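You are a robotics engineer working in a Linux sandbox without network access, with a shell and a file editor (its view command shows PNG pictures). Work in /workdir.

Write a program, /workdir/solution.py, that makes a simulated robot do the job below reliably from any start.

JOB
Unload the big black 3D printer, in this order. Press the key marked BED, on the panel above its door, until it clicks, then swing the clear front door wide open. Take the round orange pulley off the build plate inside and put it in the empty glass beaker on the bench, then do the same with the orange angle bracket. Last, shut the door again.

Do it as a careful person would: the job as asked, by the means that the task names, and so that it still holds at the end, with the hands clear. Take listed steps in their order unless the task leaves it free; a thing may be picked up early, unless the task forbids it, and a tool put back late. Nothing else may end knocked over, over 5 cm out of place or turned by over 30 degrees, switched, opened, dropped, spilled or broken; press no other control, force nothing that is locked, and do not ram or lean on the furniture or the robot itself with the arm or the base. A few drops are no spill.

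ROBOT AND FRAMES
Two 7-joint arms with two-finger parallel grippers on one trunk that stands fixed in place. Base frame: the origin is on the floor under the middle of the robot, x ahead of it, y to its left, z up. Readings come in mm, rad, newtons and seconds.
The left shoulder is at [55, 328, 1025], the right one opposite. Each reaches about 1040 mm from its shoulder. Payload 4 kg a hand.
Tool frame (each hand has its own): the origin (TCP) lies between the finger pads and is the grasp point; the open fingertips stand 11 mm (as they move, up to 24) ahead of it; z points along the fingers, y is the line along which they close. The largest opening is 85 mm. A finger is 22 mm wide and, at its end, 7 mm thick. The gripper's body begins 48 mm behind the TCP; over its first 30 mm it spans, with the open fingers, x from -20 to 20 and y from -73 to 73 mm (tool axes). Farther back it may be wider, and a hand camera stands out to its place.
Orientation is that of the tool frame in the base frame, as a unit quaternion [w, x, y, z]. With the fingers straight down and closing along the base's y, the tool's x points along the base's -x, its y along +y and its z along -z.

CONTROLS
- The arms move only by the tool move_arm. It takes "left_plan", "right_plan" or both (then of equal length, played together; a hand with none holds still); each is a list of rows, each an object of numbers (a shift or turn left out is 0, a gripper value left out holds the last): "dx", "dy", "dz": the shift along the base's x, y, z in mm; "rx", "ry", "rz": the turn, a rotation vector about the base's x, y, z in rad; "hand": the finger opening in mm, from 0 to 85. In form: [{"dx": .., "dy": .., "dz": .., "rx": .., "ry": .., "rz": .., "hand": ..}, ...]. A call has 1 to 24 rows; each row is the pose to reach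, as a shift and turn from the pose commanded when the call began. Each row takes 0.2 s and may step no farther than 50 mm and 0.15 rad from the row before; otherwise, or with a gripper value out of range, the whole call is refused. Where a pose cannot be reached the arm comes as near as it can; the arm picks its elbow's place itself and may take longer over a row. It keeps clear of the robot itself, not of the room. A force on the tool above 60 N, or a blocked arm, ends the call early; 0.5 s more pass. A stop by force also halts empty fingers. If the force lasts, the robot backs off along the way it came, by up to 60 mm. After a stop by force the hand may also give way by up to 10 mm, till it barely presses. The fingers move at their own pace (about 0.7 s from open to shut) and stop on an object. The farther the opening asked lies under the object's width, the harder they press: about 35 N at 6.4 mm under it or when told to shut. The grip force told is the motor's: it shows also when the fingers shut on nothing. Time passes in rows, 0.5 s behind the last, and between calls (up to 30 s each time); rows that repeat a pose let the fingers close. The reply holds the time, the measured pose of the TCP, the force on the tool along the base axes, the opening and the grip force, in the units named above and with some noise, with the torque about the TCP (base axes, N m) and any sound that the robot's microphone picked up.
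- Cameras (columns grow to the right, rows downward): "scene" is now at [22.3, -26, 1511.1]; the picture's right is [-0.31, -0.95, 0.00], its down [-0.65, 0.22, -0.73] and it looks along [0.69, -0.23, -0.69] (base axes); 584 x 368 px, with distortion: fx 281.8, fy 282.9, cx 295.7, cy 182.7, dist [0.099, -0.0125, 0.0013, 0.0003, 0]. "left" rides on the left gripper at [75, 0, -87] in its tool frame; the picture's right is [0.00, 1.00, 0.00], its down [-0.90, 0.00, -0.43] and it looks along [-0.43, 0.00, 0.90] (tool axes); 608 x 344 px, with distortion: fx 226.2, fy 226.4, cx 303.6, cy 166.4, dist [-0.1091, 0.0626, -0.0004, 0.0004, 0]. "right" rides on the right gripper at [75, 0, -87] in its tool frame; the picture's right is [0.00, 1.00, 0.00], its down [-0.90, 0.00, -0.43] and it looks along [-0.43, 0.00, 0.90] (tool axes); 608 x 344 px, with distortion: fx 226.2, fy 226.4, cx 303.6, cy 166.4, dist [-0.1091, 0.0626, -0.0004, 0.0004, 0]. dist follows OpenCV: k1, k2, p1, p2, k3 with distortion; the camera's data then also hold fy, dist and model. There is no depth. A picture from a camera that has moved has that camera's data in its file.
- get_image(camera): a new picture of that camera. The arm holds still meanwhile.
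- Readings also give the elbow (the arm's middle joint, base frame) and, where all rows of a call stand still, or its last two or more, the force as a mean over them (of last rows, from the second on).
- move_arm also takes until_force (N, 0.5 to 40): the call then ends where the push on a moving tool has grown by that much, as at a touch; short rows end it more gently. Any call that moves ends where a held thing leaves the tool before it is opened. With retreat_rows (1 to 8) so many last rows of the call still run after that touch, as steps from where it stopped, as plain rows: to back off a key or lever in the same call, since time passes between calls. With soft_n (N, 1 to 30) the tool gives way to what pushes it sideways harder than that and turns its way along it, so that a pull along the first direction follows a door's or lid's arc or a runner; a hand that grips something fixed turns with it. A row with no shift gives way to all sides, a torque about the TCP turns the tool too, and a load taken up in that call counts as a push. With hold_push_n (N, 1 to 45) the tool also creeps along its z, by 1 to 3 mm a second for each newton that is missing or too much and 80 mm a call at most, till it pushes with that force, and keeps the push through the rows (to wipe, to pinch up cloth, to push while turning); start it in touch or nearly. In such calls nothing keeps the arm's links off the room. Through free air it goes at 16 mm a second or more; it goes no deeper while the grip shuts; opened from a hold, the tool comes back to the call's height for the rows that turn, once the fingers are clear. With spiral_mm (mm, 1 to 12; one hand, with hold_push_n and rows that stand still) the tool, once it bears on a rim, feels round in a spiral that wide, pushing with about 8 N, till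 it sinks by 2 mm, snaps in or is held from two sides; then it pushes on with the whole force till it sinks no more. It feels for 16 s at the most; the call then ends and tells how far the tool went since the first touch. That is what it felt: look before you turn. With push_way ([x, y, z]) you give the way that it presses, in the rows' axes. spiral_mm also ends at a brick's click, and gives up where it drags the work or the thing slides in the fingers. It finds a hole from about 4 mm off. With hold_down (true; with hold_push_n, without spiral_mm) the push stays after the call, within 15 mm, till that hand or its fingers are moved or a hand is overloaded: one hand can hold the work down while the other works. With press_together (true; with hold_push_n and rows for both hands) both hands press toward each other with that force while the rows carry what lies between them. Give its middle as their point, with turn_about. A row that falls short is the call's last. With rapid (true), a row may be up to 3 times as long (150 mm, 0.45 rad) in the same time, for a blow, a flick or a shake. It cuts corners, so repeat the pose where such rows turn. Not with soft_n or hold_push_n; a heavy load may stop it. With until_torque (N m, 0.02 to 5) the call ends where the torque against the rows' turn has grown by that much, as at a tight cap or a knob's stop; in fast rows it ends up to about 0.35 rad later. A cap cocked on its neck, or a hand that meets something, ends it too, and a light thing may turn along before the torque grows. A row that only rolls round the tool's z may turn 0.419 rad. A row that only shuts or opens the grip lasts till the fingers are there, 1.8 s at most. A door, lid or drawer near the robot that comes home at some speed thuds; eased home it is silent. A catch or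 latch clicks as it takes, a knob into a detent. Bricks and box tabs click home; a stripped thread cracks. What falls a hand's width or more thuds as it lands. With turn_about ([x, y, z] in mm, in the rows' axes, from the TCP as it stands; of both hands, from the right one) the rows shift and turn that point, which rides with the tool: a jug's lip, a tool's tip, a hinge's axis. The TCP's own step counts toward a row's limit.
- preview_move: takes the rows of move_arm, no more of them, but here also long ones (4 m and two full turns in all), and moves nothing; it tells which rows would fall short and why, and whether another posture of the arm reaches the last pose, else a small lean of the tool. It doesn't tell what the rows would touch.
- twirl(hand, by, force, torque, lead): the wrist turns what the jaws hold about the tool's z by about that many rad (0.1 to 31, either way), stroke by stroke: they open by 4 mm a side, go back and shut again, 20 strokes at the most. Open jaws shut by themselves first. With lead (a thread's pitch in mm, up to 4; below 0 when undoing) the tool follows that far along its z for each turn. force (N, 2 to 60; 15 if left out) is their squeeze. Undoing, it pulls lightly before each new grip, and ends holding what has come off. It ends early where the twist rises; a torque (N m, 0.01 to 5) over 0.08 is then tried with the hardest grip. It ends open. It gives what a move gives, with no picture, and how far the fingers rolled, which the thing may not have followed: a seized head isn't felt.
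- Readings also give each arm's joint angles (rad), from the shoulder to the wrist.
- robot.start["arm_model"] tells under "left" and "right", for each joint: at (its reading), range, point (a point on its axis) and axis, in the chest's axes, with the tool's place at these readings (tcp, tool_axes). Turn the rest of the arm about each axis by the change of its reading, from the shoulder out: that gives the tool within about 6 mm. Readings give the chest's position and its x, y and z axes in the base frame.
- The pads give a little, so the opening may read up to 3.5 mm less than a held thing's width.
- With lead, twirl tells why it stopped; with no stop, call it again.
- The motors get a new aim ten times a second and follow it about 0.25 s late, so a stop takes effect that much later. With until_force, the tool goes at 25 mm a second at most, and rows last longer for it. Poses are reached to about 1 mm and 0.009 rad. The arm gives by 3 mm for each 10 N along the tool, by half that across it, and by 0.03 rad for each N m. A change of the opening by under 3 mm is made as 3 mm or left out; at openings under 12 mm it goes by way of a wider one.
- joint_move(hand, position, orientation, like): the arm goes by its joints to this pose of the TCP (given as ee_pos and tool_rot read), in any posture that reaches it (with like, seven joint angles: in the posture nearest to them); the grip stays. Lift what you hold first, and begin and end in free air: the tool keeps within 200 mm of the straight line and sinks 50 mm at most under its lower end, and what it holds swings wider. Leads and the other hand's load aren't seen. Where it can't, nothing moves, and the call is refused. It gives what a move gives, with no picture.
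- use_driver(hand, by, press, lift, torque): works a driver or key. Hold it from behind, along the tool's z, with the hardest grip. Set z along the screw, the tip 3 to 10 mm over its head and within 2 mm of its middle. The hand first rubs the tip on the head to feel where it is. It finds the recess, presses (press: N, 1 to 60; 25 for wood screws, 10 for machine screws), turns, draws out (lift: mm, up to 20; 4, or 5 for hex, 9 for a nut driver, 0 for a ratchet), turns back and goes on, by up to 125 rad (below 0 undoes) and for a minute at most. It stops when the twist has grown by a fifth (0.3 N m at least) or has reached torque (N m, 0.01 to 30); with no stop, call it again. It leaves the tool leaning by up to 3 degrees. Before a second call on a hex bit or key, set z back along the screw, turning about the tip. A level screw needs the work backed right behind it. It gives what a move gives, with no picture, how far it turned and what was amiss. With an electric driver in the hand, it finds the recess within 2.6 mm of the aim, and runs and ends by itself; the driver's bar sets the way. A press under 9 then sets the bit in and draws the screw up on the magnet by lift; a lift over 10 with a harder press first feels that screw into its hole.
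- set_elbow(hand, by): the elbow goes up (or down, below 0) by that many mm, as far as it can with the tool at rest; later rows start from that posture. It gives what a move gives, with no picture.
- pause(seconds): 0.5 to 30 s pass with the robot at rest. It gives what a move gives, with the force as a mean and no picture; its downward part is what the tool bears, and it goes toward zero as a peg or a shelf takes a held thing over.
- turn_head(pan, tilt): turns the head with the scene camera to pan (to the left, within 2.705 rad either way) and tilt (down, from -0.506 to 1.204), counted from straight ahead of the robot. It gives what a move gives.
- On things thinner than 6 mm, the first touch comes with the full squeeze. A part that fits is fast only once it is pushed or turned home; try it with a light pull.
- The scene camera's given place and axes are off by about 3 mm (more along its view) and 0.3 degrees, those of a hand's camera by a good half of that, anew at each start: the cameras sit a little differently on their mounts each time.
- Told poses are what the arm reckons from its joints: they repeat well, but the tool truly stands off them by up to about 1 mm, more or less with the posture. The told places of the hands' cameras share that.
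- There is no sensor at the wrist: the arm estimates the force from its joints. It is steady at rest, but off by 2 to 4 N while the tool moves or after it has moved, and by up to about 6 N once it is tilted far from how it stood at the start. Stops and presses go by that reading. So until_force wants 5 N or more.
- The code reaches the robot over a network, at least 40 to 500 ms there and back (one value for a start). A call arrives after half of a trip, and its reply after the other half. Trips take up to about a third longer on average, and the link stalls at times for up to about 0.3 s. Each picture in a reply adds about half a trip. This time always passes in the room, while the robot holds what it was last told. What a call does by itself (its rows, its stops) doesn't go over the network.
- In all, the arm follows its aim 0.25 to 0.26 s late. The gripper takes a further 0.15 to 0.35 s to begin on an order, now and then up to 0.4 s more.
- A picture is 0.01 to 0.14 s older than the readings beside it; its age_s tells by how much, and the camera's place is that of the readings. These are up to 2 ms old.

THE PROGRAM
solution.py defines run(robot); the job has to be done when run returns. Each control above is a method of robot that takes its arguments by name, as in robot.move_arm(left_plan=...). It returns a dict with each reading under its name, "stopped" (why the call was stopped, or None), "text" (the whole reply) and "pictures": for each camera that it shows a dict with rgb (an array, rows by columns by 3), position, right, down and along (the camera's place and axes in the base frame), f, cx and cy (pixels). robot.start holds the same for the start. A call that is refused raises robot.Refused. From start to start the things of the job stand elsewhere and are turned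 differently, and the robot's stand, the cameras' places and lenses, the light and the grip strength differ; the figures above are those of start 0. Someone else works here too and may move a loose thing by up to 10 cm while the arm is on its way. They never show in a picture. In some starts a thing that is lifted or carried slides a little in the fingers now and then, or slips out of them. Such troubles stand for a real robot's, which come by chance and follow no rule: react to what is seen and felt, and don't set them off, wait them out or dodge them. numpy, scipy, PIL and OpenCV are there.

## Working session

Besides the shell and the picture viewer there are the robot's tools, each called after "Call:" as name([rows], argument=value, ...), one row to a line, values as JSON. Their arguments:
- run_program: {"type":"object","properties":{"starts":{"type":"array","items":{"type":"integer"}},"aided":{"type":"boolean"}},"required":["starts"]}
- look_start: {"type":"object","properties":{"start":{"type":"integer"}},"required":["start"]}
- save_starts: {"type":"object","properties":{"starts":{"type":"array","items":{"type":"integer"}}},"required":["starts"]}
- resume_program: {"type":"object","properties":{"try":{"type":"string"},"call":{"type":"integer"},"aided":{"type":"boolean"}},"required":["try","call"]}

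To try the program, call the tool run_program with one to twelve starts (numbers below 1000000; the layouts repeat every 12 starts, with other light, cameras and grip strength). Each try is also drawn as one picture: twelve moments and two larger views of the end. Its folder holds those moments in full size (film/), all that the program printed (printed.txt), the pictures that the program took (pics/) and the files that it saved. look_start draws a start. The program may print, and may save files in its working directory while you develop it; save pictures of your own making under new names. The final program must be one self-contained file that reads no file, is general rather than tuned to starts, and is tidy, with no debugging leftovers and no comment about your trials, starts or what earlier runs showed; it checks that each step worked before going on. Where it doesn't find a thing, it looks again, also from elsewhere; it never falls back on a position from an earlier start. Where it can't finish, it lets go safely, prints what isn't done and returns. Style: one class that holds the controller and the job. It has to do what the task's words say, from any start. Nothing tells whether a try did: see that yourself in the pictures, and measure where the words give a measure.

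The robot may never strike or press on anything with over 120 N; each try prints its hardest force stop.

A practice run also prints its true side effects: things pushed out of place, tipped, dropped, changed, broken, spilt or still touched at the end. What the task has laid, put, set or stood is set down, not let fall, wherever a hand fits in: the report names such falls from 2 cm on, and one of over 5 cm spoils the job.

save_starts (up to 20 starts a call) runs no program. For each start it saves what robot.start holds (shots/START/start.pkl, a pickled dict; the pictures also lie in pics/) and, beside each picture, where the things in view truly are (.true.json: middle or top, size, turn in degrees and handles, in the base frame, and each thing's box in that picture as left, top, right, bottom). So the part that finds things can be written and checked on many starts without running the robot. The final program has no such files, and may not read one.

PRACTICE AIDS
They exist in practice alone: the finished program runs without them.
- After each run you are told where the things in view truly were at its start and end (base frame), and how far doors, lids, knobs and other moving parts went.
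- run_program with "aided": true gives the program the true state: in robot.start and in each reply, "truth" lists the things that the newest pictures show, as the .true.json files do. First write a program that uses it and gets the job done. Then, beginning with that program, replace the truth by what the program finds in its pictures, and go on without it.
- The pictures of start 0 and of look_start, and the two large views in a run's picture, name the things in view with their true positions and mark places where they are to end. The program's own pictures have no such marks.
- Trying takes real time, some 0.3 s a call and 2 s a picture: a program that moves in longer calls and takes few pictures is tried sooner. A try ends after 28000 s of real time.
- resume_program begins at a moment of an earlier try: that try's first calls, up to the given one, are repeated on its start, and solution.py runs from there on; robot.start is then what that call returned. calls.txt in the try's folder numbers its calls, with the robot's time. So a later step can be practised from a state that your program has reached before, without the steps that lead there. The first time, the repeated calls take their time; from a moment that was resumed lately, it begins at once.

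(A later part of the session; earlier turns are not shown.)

View /workdir/pics/all_scene.png

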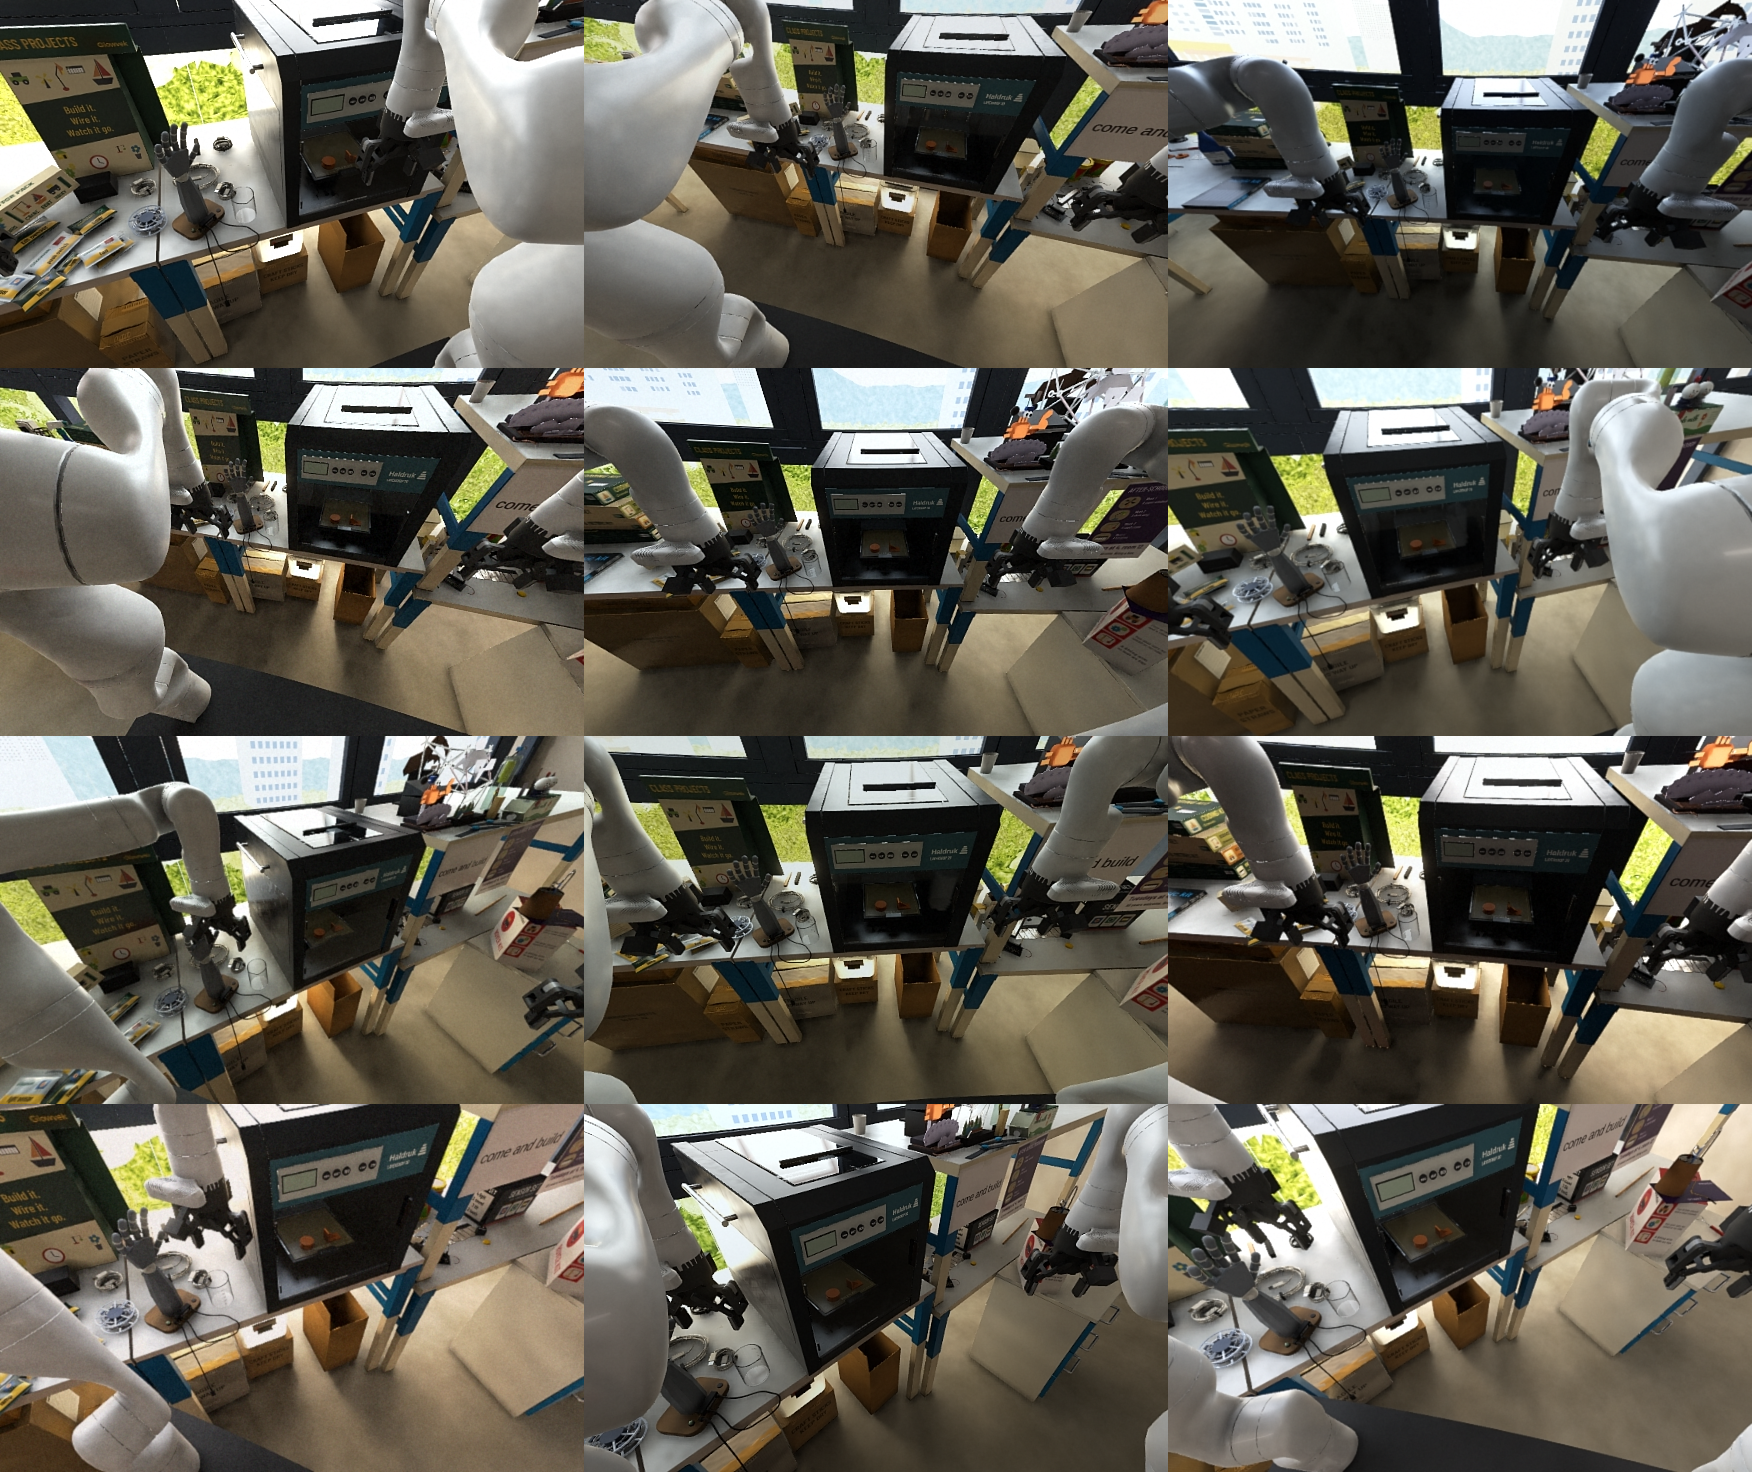

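View /workdir/pics/s0.png

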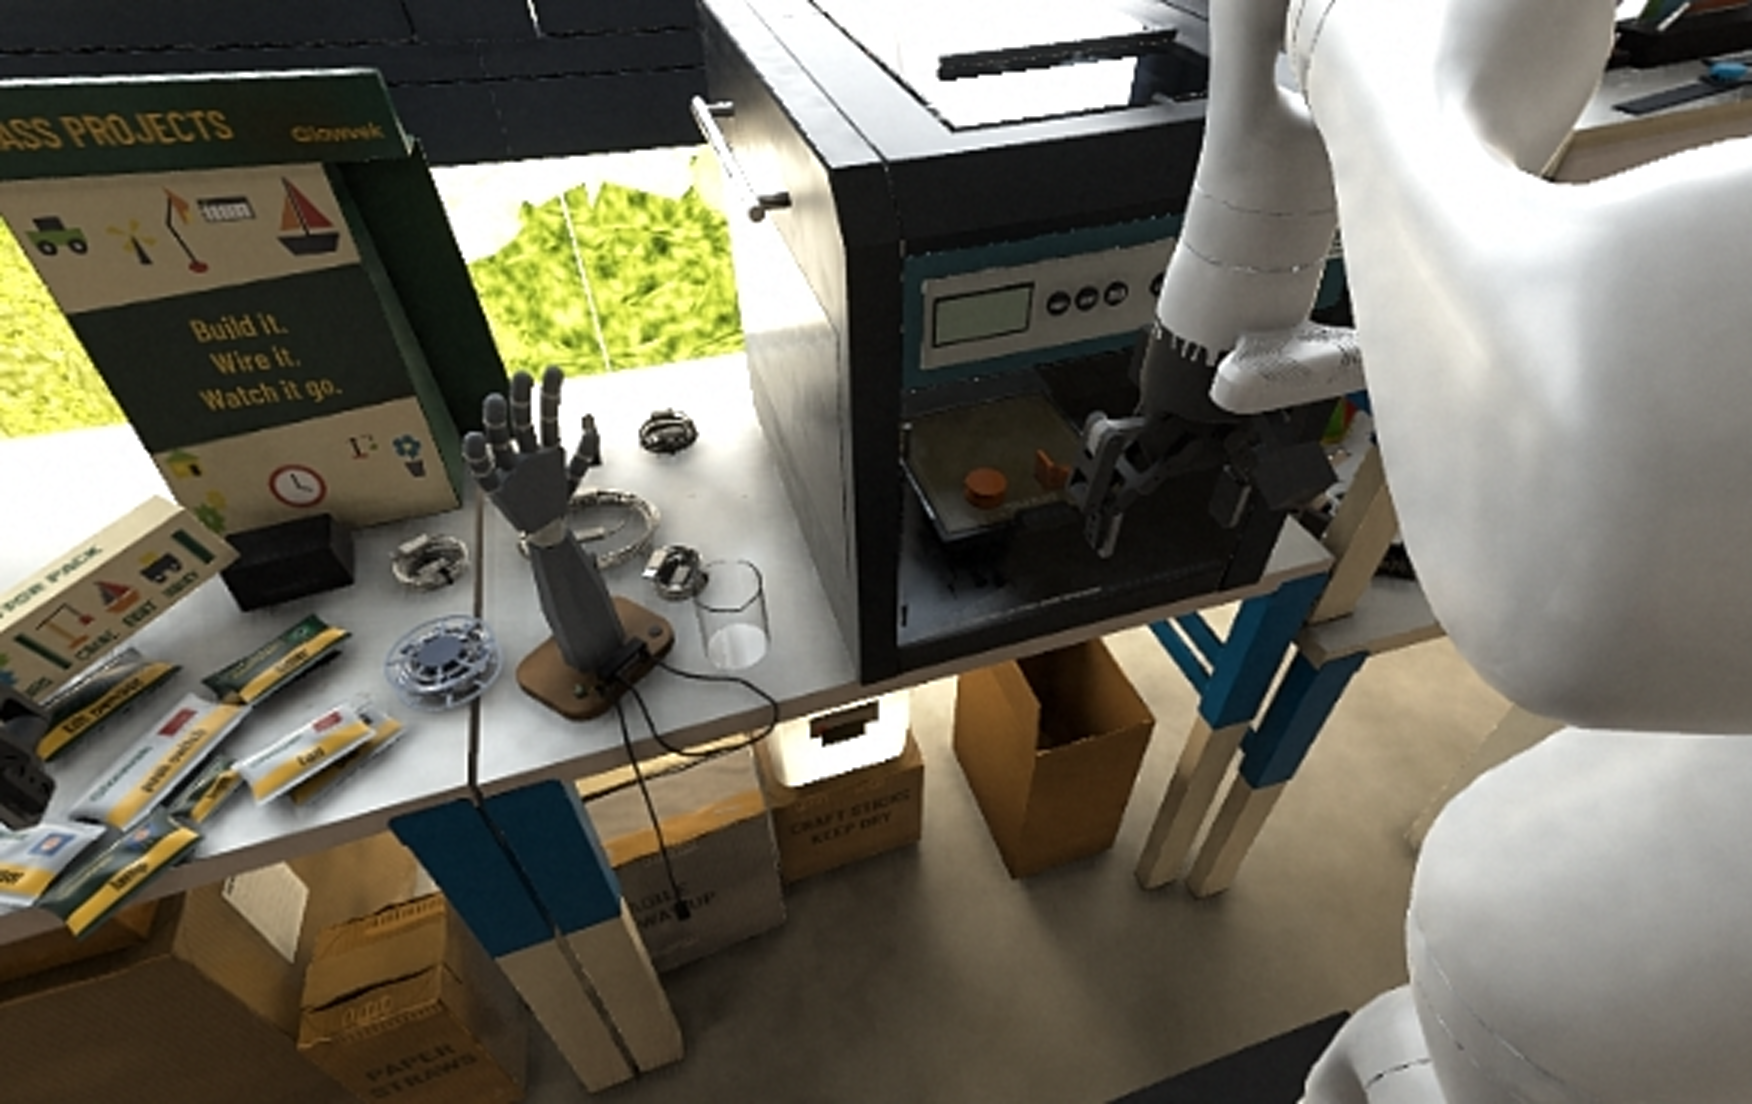

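```bash
mkdir -p /workdir/dev; cd /workdir/dev; cat > lib0.py <<'E'
import numpy as np, cv2, pickle, time
from scipy.spatial.transform import Rotation as Rot
np.set_printoptions(precision=3,suppress=True,linewidth=160)
def unit(v): v=np.asarray(v,float); return v/np.linalg.norm(v)
def q2R(q): return Rot.from_quat([q[1],q[2],q[3],q[0]]).as_matrix()
def R2q(R):
    x,y,z,w=Rot.from_matrix(R).as_quat(); return [float(w),float(x),float(y),float(z)]
def Rz(a): return Rot.from_rotvec([0,0,a]).as_matrix()
def frame(z,x):
    z=unit(z); x=np.asarray(x,float); x=unit(x-z*(x@z)); return np.column_stack([x,np.cross(z,x),z])
def tool(yaw,pitch,roll=0):
    "pitch down from level, camera on top at roll 0"
    y,p=np.radians([yaw,pitch])
    R=frame([np.cos(p),0,-np.sin(p)],[np.sin(p),0,np.cos(p)])
    return Rz(y)@R@Rz(np.radians(roll))
class X:
    def __init__(s,robot):
        s.r=robot; s.last=robot.start; s.log=[]; s.cmd={h:s.pose(h) for h in('left','right')}
        s.keep(robot.start,'start')
    def pose(s,h): return np.array(s.last[h+'_ee_pos'],float),q2R(s.last[h+'_tool_rot'])
    def keep(s,rep,tag):
        s.last=rep; s.log.append((tag,rep)); return rep
    def setP(s,pivot,yaw): s.o=np.array([pivot[0],pivot[1],0.]); s.RP=Rz(np.radians(yaw))
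    def W(s,p): return s.o+s.RP@np.asarray(p,float)
    def P(s,p): return s.RP.T@(np.asarray(p,float)-s.o)
    def show(s,h,tag=''):
        r=s.last; print(tag,'t',r['time'],h,'P',s.P(r[h+'_ee_pos']).round(1),'F',(s.RP.T@r[h+'_force']).round(1),'gap',r[h+'_finger_gap'],r[h+'_grip_force'],'q',r[h+'_joint angles'],'elb',s.P(r[h+'_elbow']).round(0),'stop',r['stopped'],list(r.get('pictures',{})))
    def path(s,h,poses,hand=None,step=45,rstep=.14,tag='',**kw):
        "poses in printer frame"
        seq=[]; p0,R0=s.cmd[h]
        for p,R in poses:
            p=s.W(p); R=s.RP@R
            rv=Rot.from_matrix(R@R0.T).as_rotvec()
            n=int(max(1,np.ceil(np.linalg.norm(p-p0)/step),np.ceil(np.linalg.norm(rv)/rstep)))
            for i in range(1,n+1): seq.append((p0+(p-p0)*i/n,Rot.from_rotvec(rv*i/n).as_matrix()@R0))
            p0,R0=p,R
        while seq:
            part,seq=seq[:21],seq[21:]
            p0,R0=s.cmd[h]; rows=[]
            for p,R in part:
                d=p-p0; rv=Rot.from_matrix(R@R0.T).as_rotvec()
                row=dict(zip(['dx','dy','dz','rx','ry','rz'],map(float,[*d,*rv])))
                if hand is not None: row['hand']=hand
                rows.append(row)
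            rep=s.keep(s.r.move_arm(**{h+'_plan':rows},**kw),tag)
            if rep['stopped'] or 'soft_n' in kw: s.cmd[h]=s.pose(h); s.show(h,tag); return rep
            s.cmd[h]=part[-1]
        s.show(h,tag); return rep
    def go(s,h,p,R,**kw): return s.path(h,[(p,R)],**kw)
    def jm(s,h,p,R,like=None,tag='jm'):
        p=s.W(p); R=s.RP@R
        kw={} if like is None else {'like':[float(a) for a in like]}
        rep=s.keep(s.r.joint_move(hand=h,position=[float(a) for a in p],orientation=R2q(R),**kw),tag)
        s.cmd[h]=s.pose(h) if rep['stopped'] else (p,R); s.show(h,tag); return rep
    def pic(s,c,tag=''): return s.keep(s.r.get_image(camera=c),tag)
    def save(s): pickle.dump(s.log,open('log.pkl','wb'))
LAY={0:((531,-207),0),1:((731,143),0),2:((681,93),0),3:((631,143),0),4:((631,143),0),5:((681,93),0),6:((522,158),45),7:((581,93),0),8:((631,143),0),9:((486,264),45),10:((486,194),45),11:((416,264),45)}
E
cat > e1.py <<'E'
def run(robot):
    x=X(robot); x.setP(*LAY[7])
    print([a for a in dir(robot) if not a.startswith('_')])
    t=time.time()
    r=x.go('right',[-230,-400,1130],tool(0,90,90),tag='a'); print(r['text']); print(time.time()-t, r.keys())
    x.go('right',[-230,-400,1130],tool(0,90,0),tag='b')
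    x.go('right',[-200,-300,1150],tool(20,30,0),tag='c')
    x.go('right',[-150,-190,1150],tool(20,-15,0),tag='d'); t=time.time(); r=x.pic('right','d'); print(time.time()-t,list(r['pictures']))
    x.go('right',[-50,-160,1190],tool(10,-20,0),tag='e'); x.pic('right','e')
    x.go('right',[-60,-370,1020],tool(0,-10,0),tag='f'); x.pic('right','f')
    x.go('right',[-60,-420,1020],tool(30,-10,0),tag='g'); x.pic('right','g')
    x.go('right',[-60,-290,1020],tool(-20,-10,0),tag='h'); x.pic('right','h')
    x.go('right',[-40,-190,980],tool(10,10,0),tag='i'); x.pic('right','i')
    x.save()
E
cat lib0.py e1.py > ../solution.py
```

```text
(no output)
```

Call:
run_program(starts=[7], aided=true)

```text
start 7: the program ran to its end; ended at 23 s after 15 calls; force stops 0; side effects: none; picture: runs/002_start7/film.png
truly, at the start (base frame, mm): printer bed key middle [579.0, -67.0, 1213.0], slid to -0.0 (shut 0.0, open 2.0); printer door middle [585.0, -95.0, 1013.0], turned to 0.0 degrees (shut 0.0, open 115.0); printed pulley middle [720.0, -50.0, 924.0], turned -90.0 degrees; lab beaker middle [674.0, 233.0, 857.0], turned 82.0 degrees; printed bracket middle [720.0, -140.0, 931.0], turned -90.0 degrees; printer stop key middle [579.0, -129.0, 1213.0], slid to -0.0 (shut 0.0, open 2.0); printer start key middle [579.0, -105.0, 1213.0], slid to -0.0 (shut 0.0, open 2.0); laminated sign middle [597.0, -610.0, 1144.0], turned -90.0 degrees; printer heat key middle [579.0, -44.0, 1213.0], slid to -0.0 (shut 0.0, open 2.0); card linkage middle [623.0, -579.0, 1271.0], turned -90.0 degrees; printer model key middle [579.0, -21.0, 1213.0], slid to -0.0 (shut 0.0, open 2.0); display hand middle [713.0, 382.0, 983.0], turned -90.0 degrees; display hand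 lead middle [620.0, 290.0, 805.0]; front linkage arm middle [621.0, -667.0, 1269.0], turned to -0.0 degrees (shut -90.0, open 90.0)
truly, at the end (base frame, mm): printer bed key middle [579.0, -67.0, 1213.0], slid to -0.0 (shut 0.0, open 2.0); printer door middle [585.0, -95.0, 1013.0], turned to 0.0 degrees (shut 0.0, open 115.0); printed pulley middle [720.0, -50.0, 924.0], turned -90.0 degrees; lab beaker middle [674.0, 233.0, 857.0], turned 82.0 degrees; printed bracket middle [720.0, -140.0, 931.0], turned -90.0 degrees; printer heat key middle [579.0, -44.0, 1213.0], slid to -0.0 (shut 0.0, open 2.0); printer model key middle [579.0, -21.0, 1213.0], slid to -0.0 (shut 0.0, open 2.0); printer start key middle [579.0, -105.0, 1213.0], slid to -0.0 (shut 0.0, open 2.0); printer stop key middle [579.0, -129.0, 1213.0], slid to -0.0 (shut 0.0, open 2.0); build plate middle [769.0, -94.0, 918.0], turned -90.0 degrees; three-d printer middle [849.0, -98.0, 1060.0], turned -90.0 degrees; bed carriage middle [855.0, -96.0, 897.0], slid to -0.0 (shut 0.0, open 267.0); display hand middle [713.0, 382.0, 983.0], turned -90.0 degrees; display hand lead middle [620.0, 290.0, 805.0]; printer gantry middle [904.0, -92.0, 1241.0], slid to 120.0 (shut -80.0, open 120.0); printer lid middle [877.0, -92.0, 1308.0], turned to -0.0 degrees (shut 0.0, open 100.0)
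truly, parts that move: printer bed key slides from 0 (shut) to 2 (open) mm: -0 at the start, -0 to -0 on the way, -0 at the end; printer door turns from 0 (shut) to 115 (open) degrees: 0 at the start, 0 to 0 on the way, 0 at the end; printer stop key slides from 0 (shut) to 2 (open) mm: -0 at the start, -0 to -0 on the way, -0 at the end; printer start key slides from 0 (shut) to 2 (open) mm: -0 at the start, -0 to -0 on the way, -0 at the end; printer heat key slides from 0 (shut) to 2 (open) mm: -0 at the start, -0 to -0 on the way, -0 at the end; printer model key slides from 0 (shut) to 2 (open) mm: -0 at the start, -0 to -0 on the way, -0 at the end; front linkage arm turns from -90 (shut) to 90 (open) degrees: -0 at the start, -0 to -0 on the way, -0 at the end; printer lid turns from 0 (shut) to 100 (open) degrees: -0 at the start, -0 to -0 on the way, -0 at the end
ft_elbow: [97.0, 186.9, 1419.0]
right_ee_pos: [355.3, -313.0, 1128.6]
right_tool_rot: [0.001, -0.553, 0.833, 0.002]
right_force: [2.0, -1.1, -0.9]
right_torque: [0.19, 0.22, 0.02]
right_finger_gap: 85.2
right_grip_force: 0.0
right_joint angles: [2.258, -0.904, 0.85, 1.658, 0.728, 2.049, 3.06]
right_elbow: [274.0, -578.0, 1289.1]
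right hand out of reach, approached as far as the arm can: row 10 (row 10: joint 6, 7 at its end (1 is at the shoulder); short by 2.0 mm and 0.14 rad)
right joints allow a turn about the tool's z of: [6.283, 0.0]
chest position: [-0.2, 0.1, 1024.7]
chest axes: [[1.0, 0.0, 0.0], [0.0, 1.0, 0.0], [0.0, 0.0, 1.0]]
head pan, tilt: [-0.065, 0.754]
1.95528244972229 dict_keys(['stopped', 'text', 'time', 'left_ee_pos', 'left_tool_rot', 'left_force', 'left_torque', 'left_finger_gap', 'left_grip_force', 'left_joint angles', 'left_elbow', 'right_ee_pos', 'right_tool_rot', 'right_force', 'right_torque', 'right_finger_gap', 'right_grip_force', 'right_joint angles', 'right_elbow', 'right hand out of reach, approached as far as the arm can', "right joints allow a turn about the tool's z of", 'chest position', 'chest axes', 'head pan, tilt', 'truth', 'pictures'])
b t 3.5 right P [-225.7 -404.8 1127.4] F [ 0.8 -1.5  0.1] gap 85.2 0.1 q [2.262, -0.906, 0.85, 1.66, 0.728, 2.047, 3.063] elb [-306. -671. 1288.] stop None []
c t 5.8 right P [-196.  -304.9 1147.7] F [-2.7 -0.5 -0.8] gap 85.2 0.1 q [2.182, -0.892, 0.361, 2.4, 1.332, 1.607, 2.77] elb [-329. -687. 1291.] stop None []
d t 6.9 right P [-187.  -284.6 1148.1] F [-1.7  0.3 -0.1] gap 85.2 0.1 q [2.211, -0.829, 0.422, 2.525, 1.504, 1.555, 2.578] elb [-332. -667. 1311.] stop None []
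1.3953471183776855 ['right']
e t 8.4 right P [ -86.1 -255.3 1188. ] F [-1.4  1.8  1. ] gap 85.2 0.1 q [2.379, -0.73, 0.904, 2.335, 1.854, 1.518, 2.536] elb [-315. -609. 1342.] stop None []
f t 16.0 right P [ -90.6 -367.  1098.5] F [-1.6  1.6  0.3] gap 85.2 0.1 q [-0.183, -0.171, -0.328, 2.532, 3.056, 0.417, 1.18] elb [-595. -415. 1439.] stop None []
g t 17.4 right P [ -89.4 -368.6 1099.9] F [-1.3  2.1 -0.4] gap 85.2 0.0 q [0.04, -0.176, -0.099, 2.525, 3.082, 0.389, 1.201] elb [-595. -431. 1439.] stop None []
h t 21.1 right P [ -90.5 -238.1 1099.3] F [2.  0.6 0.7] gap 85.2 0.1 q [0.571, 0.576, -0.71, 1.705, 1.314, 1.836, 1.976] elb [-328. -307. 1380.] stop None []
i t 23.1 right P [ -70.  -138.3 1059.5] F [0.9 0.1 0.7] gap 85.2 0.2 q [0.415, 0.538, -0.899, 1.691, 1.314, 1.443, 2.464] elb [-324. -345. 1389.] stop None []
```

```bash
cd /workdir; ls runs/002_start7 runs/002_start7/*/; cat runs/002_start7/calls.txt; head -20 runs/002_start7/printed.txt
```

```text
runs/002_start7:
calls.txt
film
film.png
log.pkl
pics
printed.txt
solution.py

runs/002_start7/film/:
00_0s.png
01_0s.png
02_6s.png
03_6s.png
04_6s.png
05_16s.png
06_16s.png
07_21s.png
08_21s.png
09_21s.png
10_23s.png
11_23s.png

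runs/002_start7/pics/:
000_left.json
000_left.png
000_right.json
000_right.png
000_scene.json
000_scene.png
006_right.json
006_right.png
008_right.json
008_right.png
011_right.json
011_right.png
013_right.json
013_right.png
016_right.json
016_right.png
018_right.json
018_right.png
1 2.6 s move_arm
2 3.5 s move_arm
3 5.8 s move_arm
4 6.9 s move_arm
5 7.0 s get_image
6 8.4 s move_arm
7 8.6 s get_image
8 16.0 s move_arm
9 16.2 s get_image
10 17.4 s move_arm
11 17.6 s get_image
12 21.1 s move_arm
13 21.3 s get_image
14 23.1 s move_arm
15 23.2 s get_image
['Refused', 'start']
a t 2.6 right P [-225.7 -406.  1128.6] F [ 2.  -1.1 -0.9] gap 85.2 0.0 q [2.258, -0.904, 0.85, 1.658, 0.728, 2.049, 3.06] elb [-307. -671. 1289.] stop None []
time: 2.6
left_ee_pos: [373.6, 335.6, 1129.6]
left_tool_rot: [0.001, 0.001, 1.0, 0.0]
left_force: [-0.4, -0.1, -0.1]
left_torque: [0.04, -0.04, -0.01]
left_finger_gap: 85.2
left_grip_force: 0.0
left_joint angles: [-1.894, -0.344, -1.368, 1.567, -0.337, 1.641, -2.627]
left_elbow: [97.0, 186.9, 1419.0]
right_ee_pos: [355.3, -313.0, 1128.6]
right_tool_rot: [0.001, -0.553, 0.833, 0.002]
right_force: [2.0, -1.1, -0.9]
right_torque: [0.19, 0.22, 0.02]
right_finger_gap: 85.2
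right_grip_force: 0.0
right_joint angles: [2.258, -0.904, 0.85, 1.658, 0.728, 2.049, 3.06]
right_elbow: [274.0, -578.0, 1289.1]
right hand out of reach, approached as far as the arm can: row 10 (row 10: joint 6, 7 at its end (1 is at the shoulder); short by 2.0 mm and 0.14 rad)
```

View /workdir/runs/002_start7/film.png

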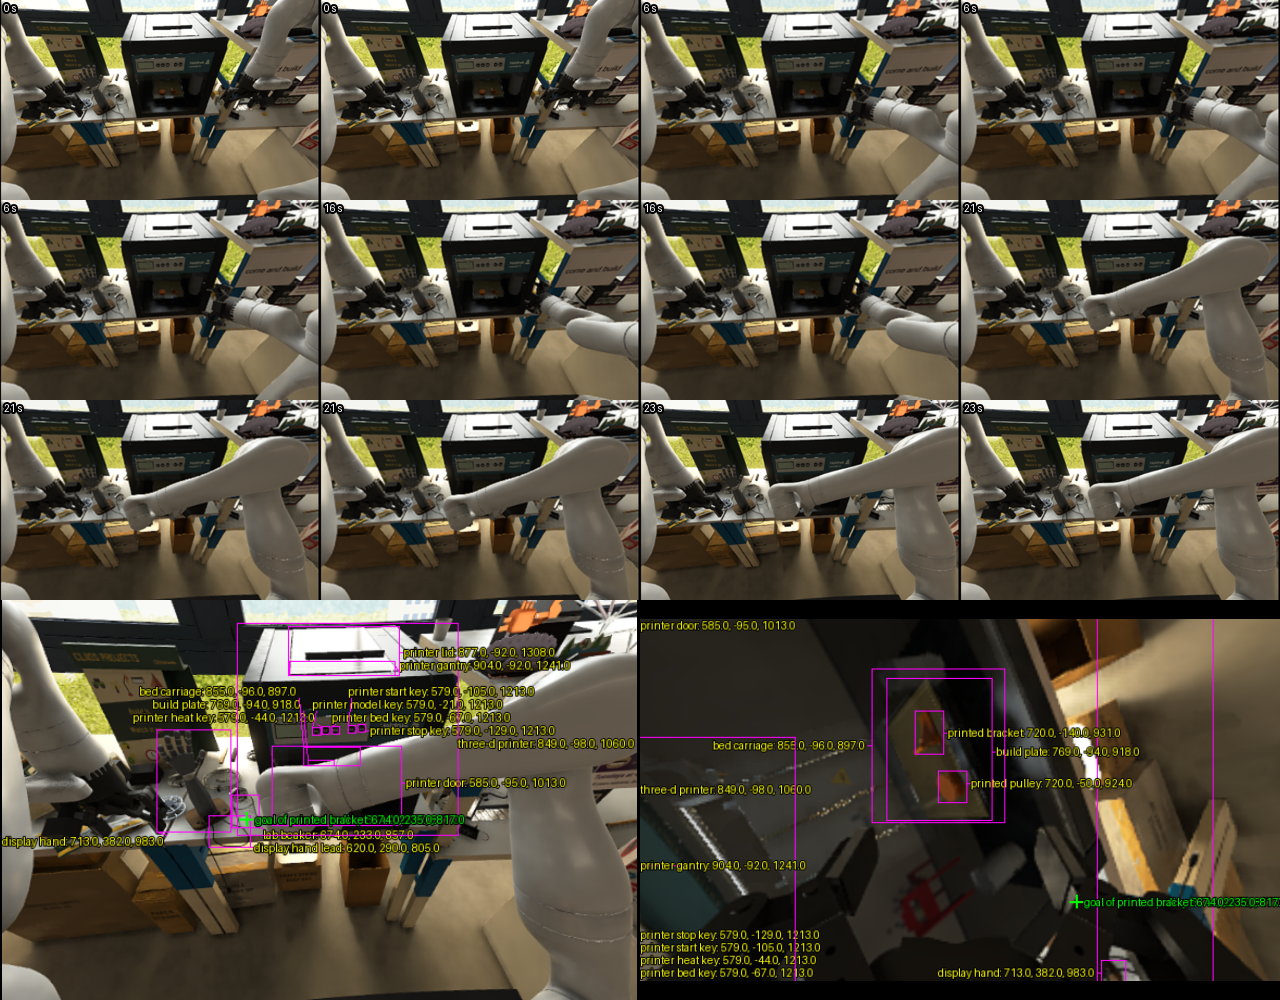

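```bash
cd /workdir/dev; cat > kin_look.py <<'E'
import pickle,numpy as np
from scipy.spatial.transform import Rotation as Rot
np.set_printoptions(precision=3,suppress=True,linewidth=160)
for s in range(12):
    d=pickle.load(open(f'../shots/{s}/start.pkl','rb'))
    print(s,d['left_joint angles'],d['right_joint angles'])
for s in (0,7):
  d=pickle.load(open(f'../shots/{s}/start.pkl','rb'))
  for h in ('left','right'):
    m=d['arm_model'][h]
    R=np.eye(3);t=np.zeros(3)
    print(h)
    for a,p,ax in zip(m['at'],m['point'],m['axis']):
        p=np.array(p);ax=np.array(ax)
        print('  ',R@p+t,R@ax)
        Rj=Rot.from_rotvec(-a*ax/np.linalg.norm(ax)).as_matrix()
        t=t+R@(p-Rj@p);R=R@Rj
    print('  tcp',R@m['tcp']+t,(R@np.array(m['tool_axes']).T).T.ravel())
L=pickle.load(open('../runs/002_start7/log.pkl','rb'))
for tag,r in L:
    print(tag,r['time'],r['left_joint angles'],r['left_elbow'],[ (k,v) for k,v in r.items() if 'reach' in k or 'posture' in k])
E
python3 kin_look.py
```

```text
0 [-1.873, -0.293, -1.415, 1.567, -0.291, 1.618, -2.695] [-1.878, -0.298, -1.412, 1.569, -0.297, 1.621, -2.683]
1 [-1.854, -0.236, -1.475, 1.567, -0.236, 1.595, -2.766] [1.82, -0.483, 1.223, 1.621, 0.456, 1.684, 2.56]
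2 [-1.21, 0.471, -1.801, 1.569, 0.459, 1.677, 2.576] [1.408, -0.129, 1.295, 1.621, 0.126, 1.555, 3.023]
3 [-1.892, -0.344, -1.367, 1.569, -0.339, 1.641, -2.628] [1.407, -0.129, 1.295, 1.621, 0.124, 1.555, 3.023]
4 [-1.223, 0.449, -1.782, 1.567, 0.44, 1.662, 2.606] [1.826, -0.489, 1.222, 1.621, 0.461, 1.688, 2.552]
5 [-1.911, -0.377, -1.337, 1.567, -0.37, 1.658, -2.583] [-1.881, -0.314, -1.398, 1.569, -0.307, 1.627, -2.667]
6 [1.852, -0.517, 1.204, 1.621, 0.485, 1.705, 2.515] [2.007, -0.698, 1.075, 1.62, 0.628, 1.841, 2.283]
7 [-1.894, -0.344, -1.368, 1.567, -0.337, 1.641, -2.627] [1.41, -0.129, 1.297, 1.621, 0.126, 1.555, 3.023]
8 [1.82, -0.478, 1.225, 1.621, 0.456, 1.682, 2.559] [1.819, -0.483, 1.223, 1.621, 0.456, 1.684, 2.559]
9 [1.812, -0.473, 1.229, 1.62, 0.449, 1.681, 2.571] [1.391, 0.365, 1.937, 1.623, -0.34, 1.651, -2.601]
10 [-1.915, -0.379, -1.339, 1.569, -0.372, 1.658, -2.581] [0.682, 0.436, 1.164, 1.258, -0.4, 1.689, -2.749]
11 [-0.328, 0.002, 0.042, 1.592, 0.0, 1.55, -2.772] [1.388, 0.365, 1.934, 1.623, -0.342, 1.649, -2.602]
left
   [  60.   330.  -128.4] [ 0.  0. -1.]
   [ 59.985 335.345   0.   ] [0. 1. 0.]
   [ 60.074 341.777 210.386] [ 0. -0.  1.]
   [ 60.056 335.302 420.739] [0. 1. 0.]
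   [ 60.052 328.913 629.237] [ 0. -0.  1.]
   [ 60.091 328.735 735.141] [-0.  1.  0.]
   [ 60.073 328.541 902.541] [ 0. -0.  1.]
  tcp [  60.041  328.549 1044.641] [-1. -0.  0.  0. -1. -0.  0. -0.  1.]
right
   [  60.  -330.  -128.4] [0. 0. 1.]
   [  60.013 -335.345    0.   ] [-0.  1.  0.]
   [  59.971 -341.795  210.392] [-0. -0. -1.]
   [  59.985 -335.469  420.803] [-0.  1. -0.]
   [  60.038 -329.033  629.219] [ 0.  0. -1.]
   [  60.035 -328.882  735.245] [-0.  1. -0.]
   [  60.071 -328.743  902.647] [-0.  0. -1.]
  tcp [  60.071 -328.782 1044.748] [-1. -0.  0.  0. -1. -0.  0. -0.  1.]
left
   [  60.   330.  -128.4] [ 0.  0. -1.]
   [ 60.009 335.376   0.   ] [0. 1. 0.]
   [ 59.953 341.754 210.423] [-0. -0.  1.]
   [ 59.966 335.429 420.707] [0. 1. 0.]
   [ 59.887 329.019 629.128] [-0.  0.  1.]
   [ 59.88  328.902 735.062] [-0.  1. -0.]
   [ 59.832 328.703 902.462] [-0. -0.  1.]
  tcp [  59.758  328.736 1044.562] [-1. -0. -0.  0. -1. -0. -0. -0.  1.]
right
   [  60.  -330.  -128.4] [0. 0. 1.]
   [  59.96  -335.376    0.   ] [0. 1. 0.]
   [  60.066 -341.785  210.343] [-0.  0. -1.]
   [  60.055 -335.438  420.71 ] [0. 1. 0.]
   [  59.999 -329.126  629.117] [ 0.  0. -1.]
   [  60.    -328.926  735.094] [0. 1. 0.]
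   [  60.076 -328.746  902.594] [ 0.  0. -1.]
  tcp [  60.074 -328.715 1044.594] [-1.  0. -0. -0. -1. -0. -0. -0.  1.]
start 0.0 [-1.894, -0.344, -1.368, 1.567, -0.337, 1.641, -2.627] [97.0, 186.9, 1419.0] []
a 2.6 [-1.894, -0.344, -1.368, 1.567, -0.337, 1.641, -2.627] [97.0, 186.9, 1419.0] [('right hand out of reach, approached as far as the arm can', 'row 10 (row 10: joint 6, 7 at its end (1 is at the shoulder); short by 2.0 mm and 0.14 rad)')]
b 3.5 [-1.894, -0.344, -1.368, 1.567, -0.337, 1.641, -2.627] [97.0, 186.9, 1419.0] [('right hand out of reach, approached as far as the arm can', 'row 1 (row 1: joint 6, 7 at its end (1 is at the shoulder); short by 1.0 mm and 0.122 rad)')]
c 5.8 [-1.894, -0.344, -1.368, 1.567, -0.337, 1.641, -2.627] [97.0, 186.9, 1419.0] []
d 6.9 [-1.894, -0.344, -1.368, 1.567, -0.337, 1.641, -2.627] [97.0, 186.9, 1419.0] [('right hand out of reach, approached as far as the arm can', 'row 2 (row 2: joint 4 at its end (1 is at the shoulder); short by 18.0 mm and 0.122 rad)')]Traceback (most recent call last):
  File "/workdir/dev/kin_look.py", line 21, in <module>
    print(tag,r['time'],r['left_joint angles'],r['left_elbow'],[ (k,v) for k,v in r.items() if 'reach' in k or 'posture' in k])
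              ~^^^^^^^^
KeyError: 'time'
```

```bash
cd /workdir/dev; cat > kin0.py <<'E'
def rot_batch(axis,ang):
    K=np.array([[0,-axis[2],axis[1]],[axis[2],0,-axis[0]],[-axis[1],axis[0],0]])
    return np.eye(3)+np.sin(ang)[:,None,None]*K+(1-np.cos(ang))[:,None,None]*(K@K)
class Arm:
    def __init__(s,start,h):
        m=start['arm_model'][h]; C=np.array(start['chest axes']).T; c=np.array(start['chest position'])
        s.at=np.array(m['at']); s.lo,s.hi=np.array(m['range']).T
        s.pt=np.array(m['point'])@C.T+c; s.ax=np.array([unit(C@a) for a in m['axis']])
        s.tcp=C@m['tcp']+c; s.R=Rot.from_matrix(C@np.array(m['tool_axes']).T).as_matrix()
    def fk(s,Q):
        Q=np.atleast_2d(Q); n=len(Q); R=np.tile(np.eye(3),(n,1,1)); t=np.zeros((n,3)); P=np.empty((n,7,3)); A=np.empty((n,7,3))
        for j in range(7):
            P[:,j]=R@s.pt[j]+t; A[:,j]=R@s.ax[j]
            R=R@rot_batch(s.ax[j],Q[:,j]-s.at[j]); t=P[:,j]-R@s.pt[j]
        return P,A,R@s.tcp+t,R@s.R
    def jac(s,Q):
        P,A,p,R=s.fk(Q)
        return np.concatenate([np.cross(A,p[:,None]-P)/300,A],2).transpose(0,2,1),p,R
    def ik(s,p,R,Q,n=30,m=.02):
        Q=np.array(np.atleast_2d(Q),float)
        for i in range(n):
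            J,pp,RR=s.jac(Q)
            e=np.hstack([(p-pp)/300,Rot.from_matrix(R@RR.transpose(0,2,1)).as_rotvec()])
            err=np.linalg.norm(e,axis=1)
            if err.max()<1e-4: break
            dq=(J.transpose(0,2,1)@np.linalg.solve(J@J.transpose(0,2,1)+(1e-5+.05*err**2)[:,None,None]*np.eye(6),e[:,:,None]))[:,:,0]
            Q=np.clip(Q+dq,s.lo+m,s.hi-m)
        return Q,err<2e-3
    def all(s,p,R,n=300,seed=0):
        Q=np.random.default_rng(seed).uniform(s.lo,s.hi,(n,7)); Q,ok=s.ik(p,R,Q); return Q[ok]
    def margin(s,Q): return np.minimum(Q-s.lo,s.hi-Q).min(-1)
E
cat > e2.py <<'E'
def run(robot):
    x=X(robot); x.setP(*LAY[2]); A={h:Arm(robot.start,h) for h in('left','right')}
    def jm(h,p,R,tag):
        a=A[h]; Q=a.all(x.W(p),x.RP@R); 
        if not len(Q): print(tag,'no ik'); return
        q0=np.array(x.last2[h+'_joint angles']); P=a.fk(Q)[0]
        side=1 if h=='left' else -1
        c=np.abs(Q-q0).max(1)*.15-np.minimum(a.margin(Q),.4)*3-np.minimum(P[:,3,2],1300)/200
        q=Q[c.argmin()]; print(tag,'want',q)
        try: r=x.jm(h,p,R,like=q,tag=tag); x.last2=r
        except robot.Refused as e: print('refused',e); return
        print('   fk err',a.fk(r[h+'_joint angles'])[2]-r[h+'_ee_pos'])
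        x.pic(h,tag); x.last=r
    x.last2=robot.start
    jm('right',[-200,-300,1200],tool(20,20,0),'a')
    r=x.go('right',[-180,-300,1200],tool(20,20,0),tag='a2'); print(r['text'])
    r=robot.preview_move(right_plan=[{'dx':100},{'dx':100,'dz':-300}]); print(r)
    jm('right',[-120,-190,1170],tool(10,-20,0),'b')
    jm('right',[-40,-160,1170],tool(10,-20,0),'c')
    jm('right',[-50,-370,1050],tool(0,10,0),'d')
    jm('right',[-50,-400,1050],tool(35,10,0),'e')
    jm('right',[-50,-320,1050],tool(-15,10,0),'f')
    jm('right',[-40,-190,980],tool(20,15,0),'g')
    jm('left',[-100,140,1050],tool(0,30,0),'h')
    jm('left',[30,140,1000],tool(0,45,0),'i')
    jm('left',[80,140,960],tool(0,65,0),'j')
    x.save()
E
cat lib0.py kin0.py e2.py > ../solution.py
```

```text
(no output)
```

Call:
run_program(starts=[2], aided=true)

```text
start 2: the program ran to its end; ended at 45 s after 20 calls; force stops 0; side effects: none; picture: runs/003_start2/film.png
truly, at the start (base frame, mm): printer bed key middle [679.0, -67.0, 1213.0], slid to -0.0 (shut 0.0, open 2.0); printer door middle [685.0, -95.0, 1013.0], turned to 0.0 degrees (shut 0.0, open 115.0); printed pulley middle [820.0, -50.0, 924.0], turned -90.0 degrees; lab beaker middle [779.0, 232.0, 857.0], turned -92.0 degrees; printed bracket middle [820.0, -140.0, 931.0], turned -90.0 degrees; printer stop key middle [679.0, -129.0, 1213.0], slid to -0.0 (shut 0.0, open 2.0); printer start key middle [679.0, -105.0, 1213.0], slid to -0.0 (shut 0.0, open 2.0); laminated sign middle [697.0, -610.0, 1144.0], turned -90.0 degrees; printer heat key middle [679.0, -44.0, 1213.0], slid to -0.0 (shut 0.0, open 2.0); printer model key middle [679.0, -21.0, 1213.0], slid to -0.0 (shut 0.0, open 2.0)
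truly, at the end (base frame, mm): printer bed key middle [679.0, -67.0, 1213.0], slid to -0.0 (shut 0.0, open 2.0); printer door middle [685.0, -95.0, 1013.0], turned to 0.0 degrees (shut 0.0, open 115.0); printed pulley middle [820.0, -50.0, 924.0], turned -90.0 degrees; lab beaker middle [779.0, 232.0, 857.0], turned -92.0 degrees; printed bracket middle [820.0, -140.0, 931.0], turned -90.0 degrees; display hand middle [813.0, 382.0, 983.0], turned -90.0 degrees; display hand light button middle [818.0, 322.0, 827.0], slid to -0.0 (shut 0.0, open 2.0); display hand lead middle [720.0, 290.0, 805.0]; tied lead hank middle [905.0, 285.0, 824.0], turned -30.0 degrees; printer start key middle [679.0, -105.0, 1213.0], slid to -0.0 (shut 0.0, open 2.0); build plate middle [869.0, -94.0, 918.0], turned -90.0 degrees; printer stop key middle [679.0, -129.0, 1213.0], slid to -0.0 (shut 0.0, open 2.0); printer heat key middle [679.0, -44.0, 1213.0], slid to -0.0 (shut 0.0, open 2.0); printer model key middle [679.0, -21.0, 1213.0], slid to -0.0 (shut 0.0, open 2.0); black usb cable middle [697.0, 365.0, 679.0]; tied lead hank middle [1007.0, 375.0, 824.0], turned -90.0 degrees
truly, parts that move: printer bed key slides from 0 (shut) to 2 (open) mm: -0 at the start, -0 to -0 on the way, -0 at the end; printer door turns from 0 (shut) to 115 (open) degrees: 0 at the start, 0 to 0 on the way, 0 at the end; printer stop key slides from 0 (shut) to 2 (open) mm: -0 at the start, -0 to -0 on the way, -0 at the end; printer start key slides from 0 (shut) to 2 (open) mm: -0 at the start, -0 to -0 on the way, -0 at the end; printer heat key slides from 0 (shut) to 2 (open) mm: -0 at the start, -0 to -0 on the way, -0 at the end; printer model key slides from 0 (shut) to 2 (open) mm: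 -0 at the start, -0 to -0 on the way, -0 at the end; bed carriage slides from 0 (shut) to 267 (open) mm: -0 at the start, -0 to -0 on the way, -0 at the end; print head slides from -120 (shut) to 120 (open) mm: 120 at the start, 120 to 120 on the way, 120 at the end
centre': [679.0, -44.0, 1213.0], 'handles': [[676.0, -44.0, 1213.0]], 'moves': 'slides', 'axis': [1.0, 0.0, 0.0], 'now': -0.0, 'shut_open': [0.0, 2.0]}, {'name': 'printer model key', 'centre': [679.0, -21.0, 1213.0], 'handles': [[676.0, -21.0, 1213.0]], 'moves': 'slides', 'axis': [1.0, 0.0, 0.0], 'now': -0.0, 'shut_open': [0.0, 2.0]}, {'name': 'card linkage', 'centre': [723.0, -579.0, 1271.0], 'size': [123.0, 39.0, 15.0], 'yaw': -90.0, 'tilt': 0, 'foot_top_z': [1264.0, 1279.0]}], 'pictures': {}}
b want [-1.915 -0.735 -2.304  2.382 -0.479 -1.51  -0.39 ]
refused it found no way there; nothing moved
c want [ 0.511  0.661 -0.151  2.136 -0.391 -1.637  0.232]
refused it found no way there; nothing moved
d want [-0.479  0.662 -0.933  2.383 -0.395 -1.281  0.607]
d t 13.9 right P [ -49.7 -369.8 1049.8] F [-5.   0.9 -1.3] gap 85.2 0.1 q [-0.461, 0.653, -0.908, 2.382, -0.393, -1.278, 0.588] elb [-399. -542. 1362.] stop None []
   fk err [[0.324 0.226 0.09 ]]
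e want [-1.158  0.879 -1.1    2.118  1.081 -0.507  0.003]
e t 19.4 right P [ -49.6 -400.1 1050.1] F [-1.7  2.5 -0.2] gap 85.2 0.1 q [-1.157, 0.88, -1.101, 2.119, 1.073, -0.506, 0.009] elb [-500. -720. 1297.] stop None []
   fk err [[-0.177  0.003 -0.556]]
f want [-1.908 -0.743 -2.103  2.199 -0.624 -0.642 -0.249]
f t 25.6 right P [ -49.8 -320.  1049.5] F [-5.6 -0.7 -0.5] gap 85.2 0.1 q [-1.883, -0.775, -2.054, 2.199, -0.585, -0.62, -0.312] elb [-543. -134. 1321.] stop None []
   fk err [[ 0.122 -0.257  0.836]]
g want [-2.23  -0.775 -2.336  2.238  0.222 -1.083 -0.605]
g t 29.2 right P [ -39.9 -189.6  980.4] F [-4.   0.6  0.1] gap 85.2 0.0 q [-2.239, -0.764, -2.358, 2.238, 0.211, -1.073, -0.585] elb [-451. -182. 1325.] stop None []
   fk err [[-0.369  0.309 -0.13 ]]
h want [-0.375  0.25  -0.864  2.249 -1.018 -0.603  0.858]
h t 37.1 left P [ -99.7  140.  1050.1] F [-3.4 -5.7  1.9] gap 85.2 0.1 q [-0.346, 0.243, -0.827, 2.25, -1.011, -0.592, 0.846] elb [-533.  277. 1434.] stop None []
   fk err [[-0.164  0.68  -1.155]]
i want [-0.484  0.818 -1.24   1.705 -1.499 -0.908  1.767]
i t 41.1 left P [ 29.9 139.8 999.9] F [-0.8 -3.2  2.8] gap 85.2 0.1 q [-0.463, 0.778, -1.176, 1.705, -1.534, -0.857, 1.763] elb [-365.  375. 1329.] stop None []
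   fk err [[-0.168  0.542 -0.242]]
j want [-0.196  0.867 -0.822  1.142 -2.269 -1.005  2.487]
j t 44.6 left P [ 80.3 140.1 959.2] F [-1.2 -2.2  1.6] gap 85.2 0.0 q [-0.204, 0.876, -0.852, 1.147, -2.234, -1.014, 2.466] elb [-309.  310. 1298.] stop None []
   fk err [[-0.503 -1.028  0.031]]
```

```bash
cd /workdir; cut -c1-330 runs/003_start2/printed.txt | head -32 | grep -v '^left_\|^chest'; cat > dev/mont.py <<'E'
import sys,cv2,numpy as np,glob
# usage: mont.py out cols scale gamma files...
out,cols,sc,g=sys.argv[1],int(sys.argv[2]),float(sys.argv[3]),float(sys.argv[4])
ims=[]
for f in sys.argv[5:]:
    i=cv2.imread(f); i=(255*(i/255.)**g).astype('uint8'); i=cv2.resize(i,None,fx=sc,fy=sc,interpolation=cv2.INTER_CUBIC if sc>1 else cv2.INTER_AREA)
    cv2.putText(i,f.split('/')[-1][:-4],(4,14),0,.45,(0,255,255),1); ims.append(i)
H=max(i.shape[0] for i in ims);W=max(i.shape[1] for i in ims)
ims=[cv2.copyMakeBorder(i,0,H-i.shape[0],0,W-i.shape[1],0) for i in ims]
while len(ims)%cols: ims.append(ims[0]*0)
cv2.imwrite(out,np.vstack([np.hstack(ims[i:i+cols]) for i in range(0,len(ims),cols)]))
E
ls runs/003_start2/pics/*.png; python3 dev/mont.py pics/m.png 2 1.4 0.7 $(ls runs/003_start2/pics/*.png | grep -v 000_)
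```

```text
a want [-0.295 -0.362 -0.276  2.285 -1.633  0.395  1.678]
a t 6.0 right P [-200.6 -300.1 1200.2] F [-4.   3.7 -0.4] gap 85.2 0.1 q [-0.291, -0.363, -0.272, 2.286, -1.634, 0.398, 1.679] elb [-767. -385. 1418.] stop None []
   fk err [[-0.037  0.549 -0.142]]
a2 t 7.3 right P [-179.9 -299.8 1199.8] F [-4.3 -0.8 -2.9] gap 85.2 0.1 q [-0.3, -0.3, -0.297, 2.253, -1.703, 0.379, 1.756] elb [-743. -391. 1426.] stop None []
time: 7.3
right_ee_pos: [501.1, -206.8, 1199.8]
right_tool_rot: [-0.1, 0.807, 0.143, 0.565]
right_force: [-4.3, -0.8, -2.9]
right_torque: [0.22, -0.55, -0.26]
right_finger_gap: 85.2
right_grip_force: 0.1
right_joint angles: [-0.3, -0.3, -0.297, 2.253, -1.703, 0.379, 1.756]
right_elbow: [-62.1, -298.0, 1426.0]
right joints allow a turn about the tool's z of: [6.109, -1.222]
head pan, tilt: [0.073, 0.635]
{'stopped': None, 'text': 'every row is in reach', 'every row is in reach': '', 'truth': [{'name': 'printer bed key', 'centre': [679.0, -67.0, 1213.0], 'handles': [[676.0, -67.0, 1213.0]], 'moves': 'slides', 'axis': [1.0, 0.0, 0.0], 'now': -0.0, 'shut_open': [0.0, 2.0]}, {'name': 'printer door', 'centre': [685.0, -95.0, 1013.0],
b want [-1.915 -0.735 -2.304  2.382 -0.479 -1.51  -0.39 ]
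refused it found no way there; nothing moved
c want [ 0.511  0.661 -0.151  2.136 -0.391 -1.637  0.232]
refused it found no way there; nothing moved
d want [-0.479  0.662 -0.933  2.383 -0.395 -1.281  0.607]
d t 13.9 right P [ -49.7 -369.8 1049.8] F [-5.   0.9 -1.3] gap 85.2 0.1 q [-0.461, 0.653, -0.908, 2.382, -0.393, -1.278, 0.588] elb [-399. -542. 1362.] stop None []
runs/003_start2/pics/000_left.png
runs/003_start2/pics/000_right.png
runs/003_start2/pics/000_scene.png
runs/003_start2/pics/003_right.png
runs/003_start2/pics/010_right.png
runs/003_start2/pics/013_right.png
runs/003_start2/pics/016_right.png
runs/003_start2/pics/018_right.png
runs/003_start2/pics/021_left.png
runs/003_start2/pics/023_left.png
runs/003_start2/pics/026_left.png
```

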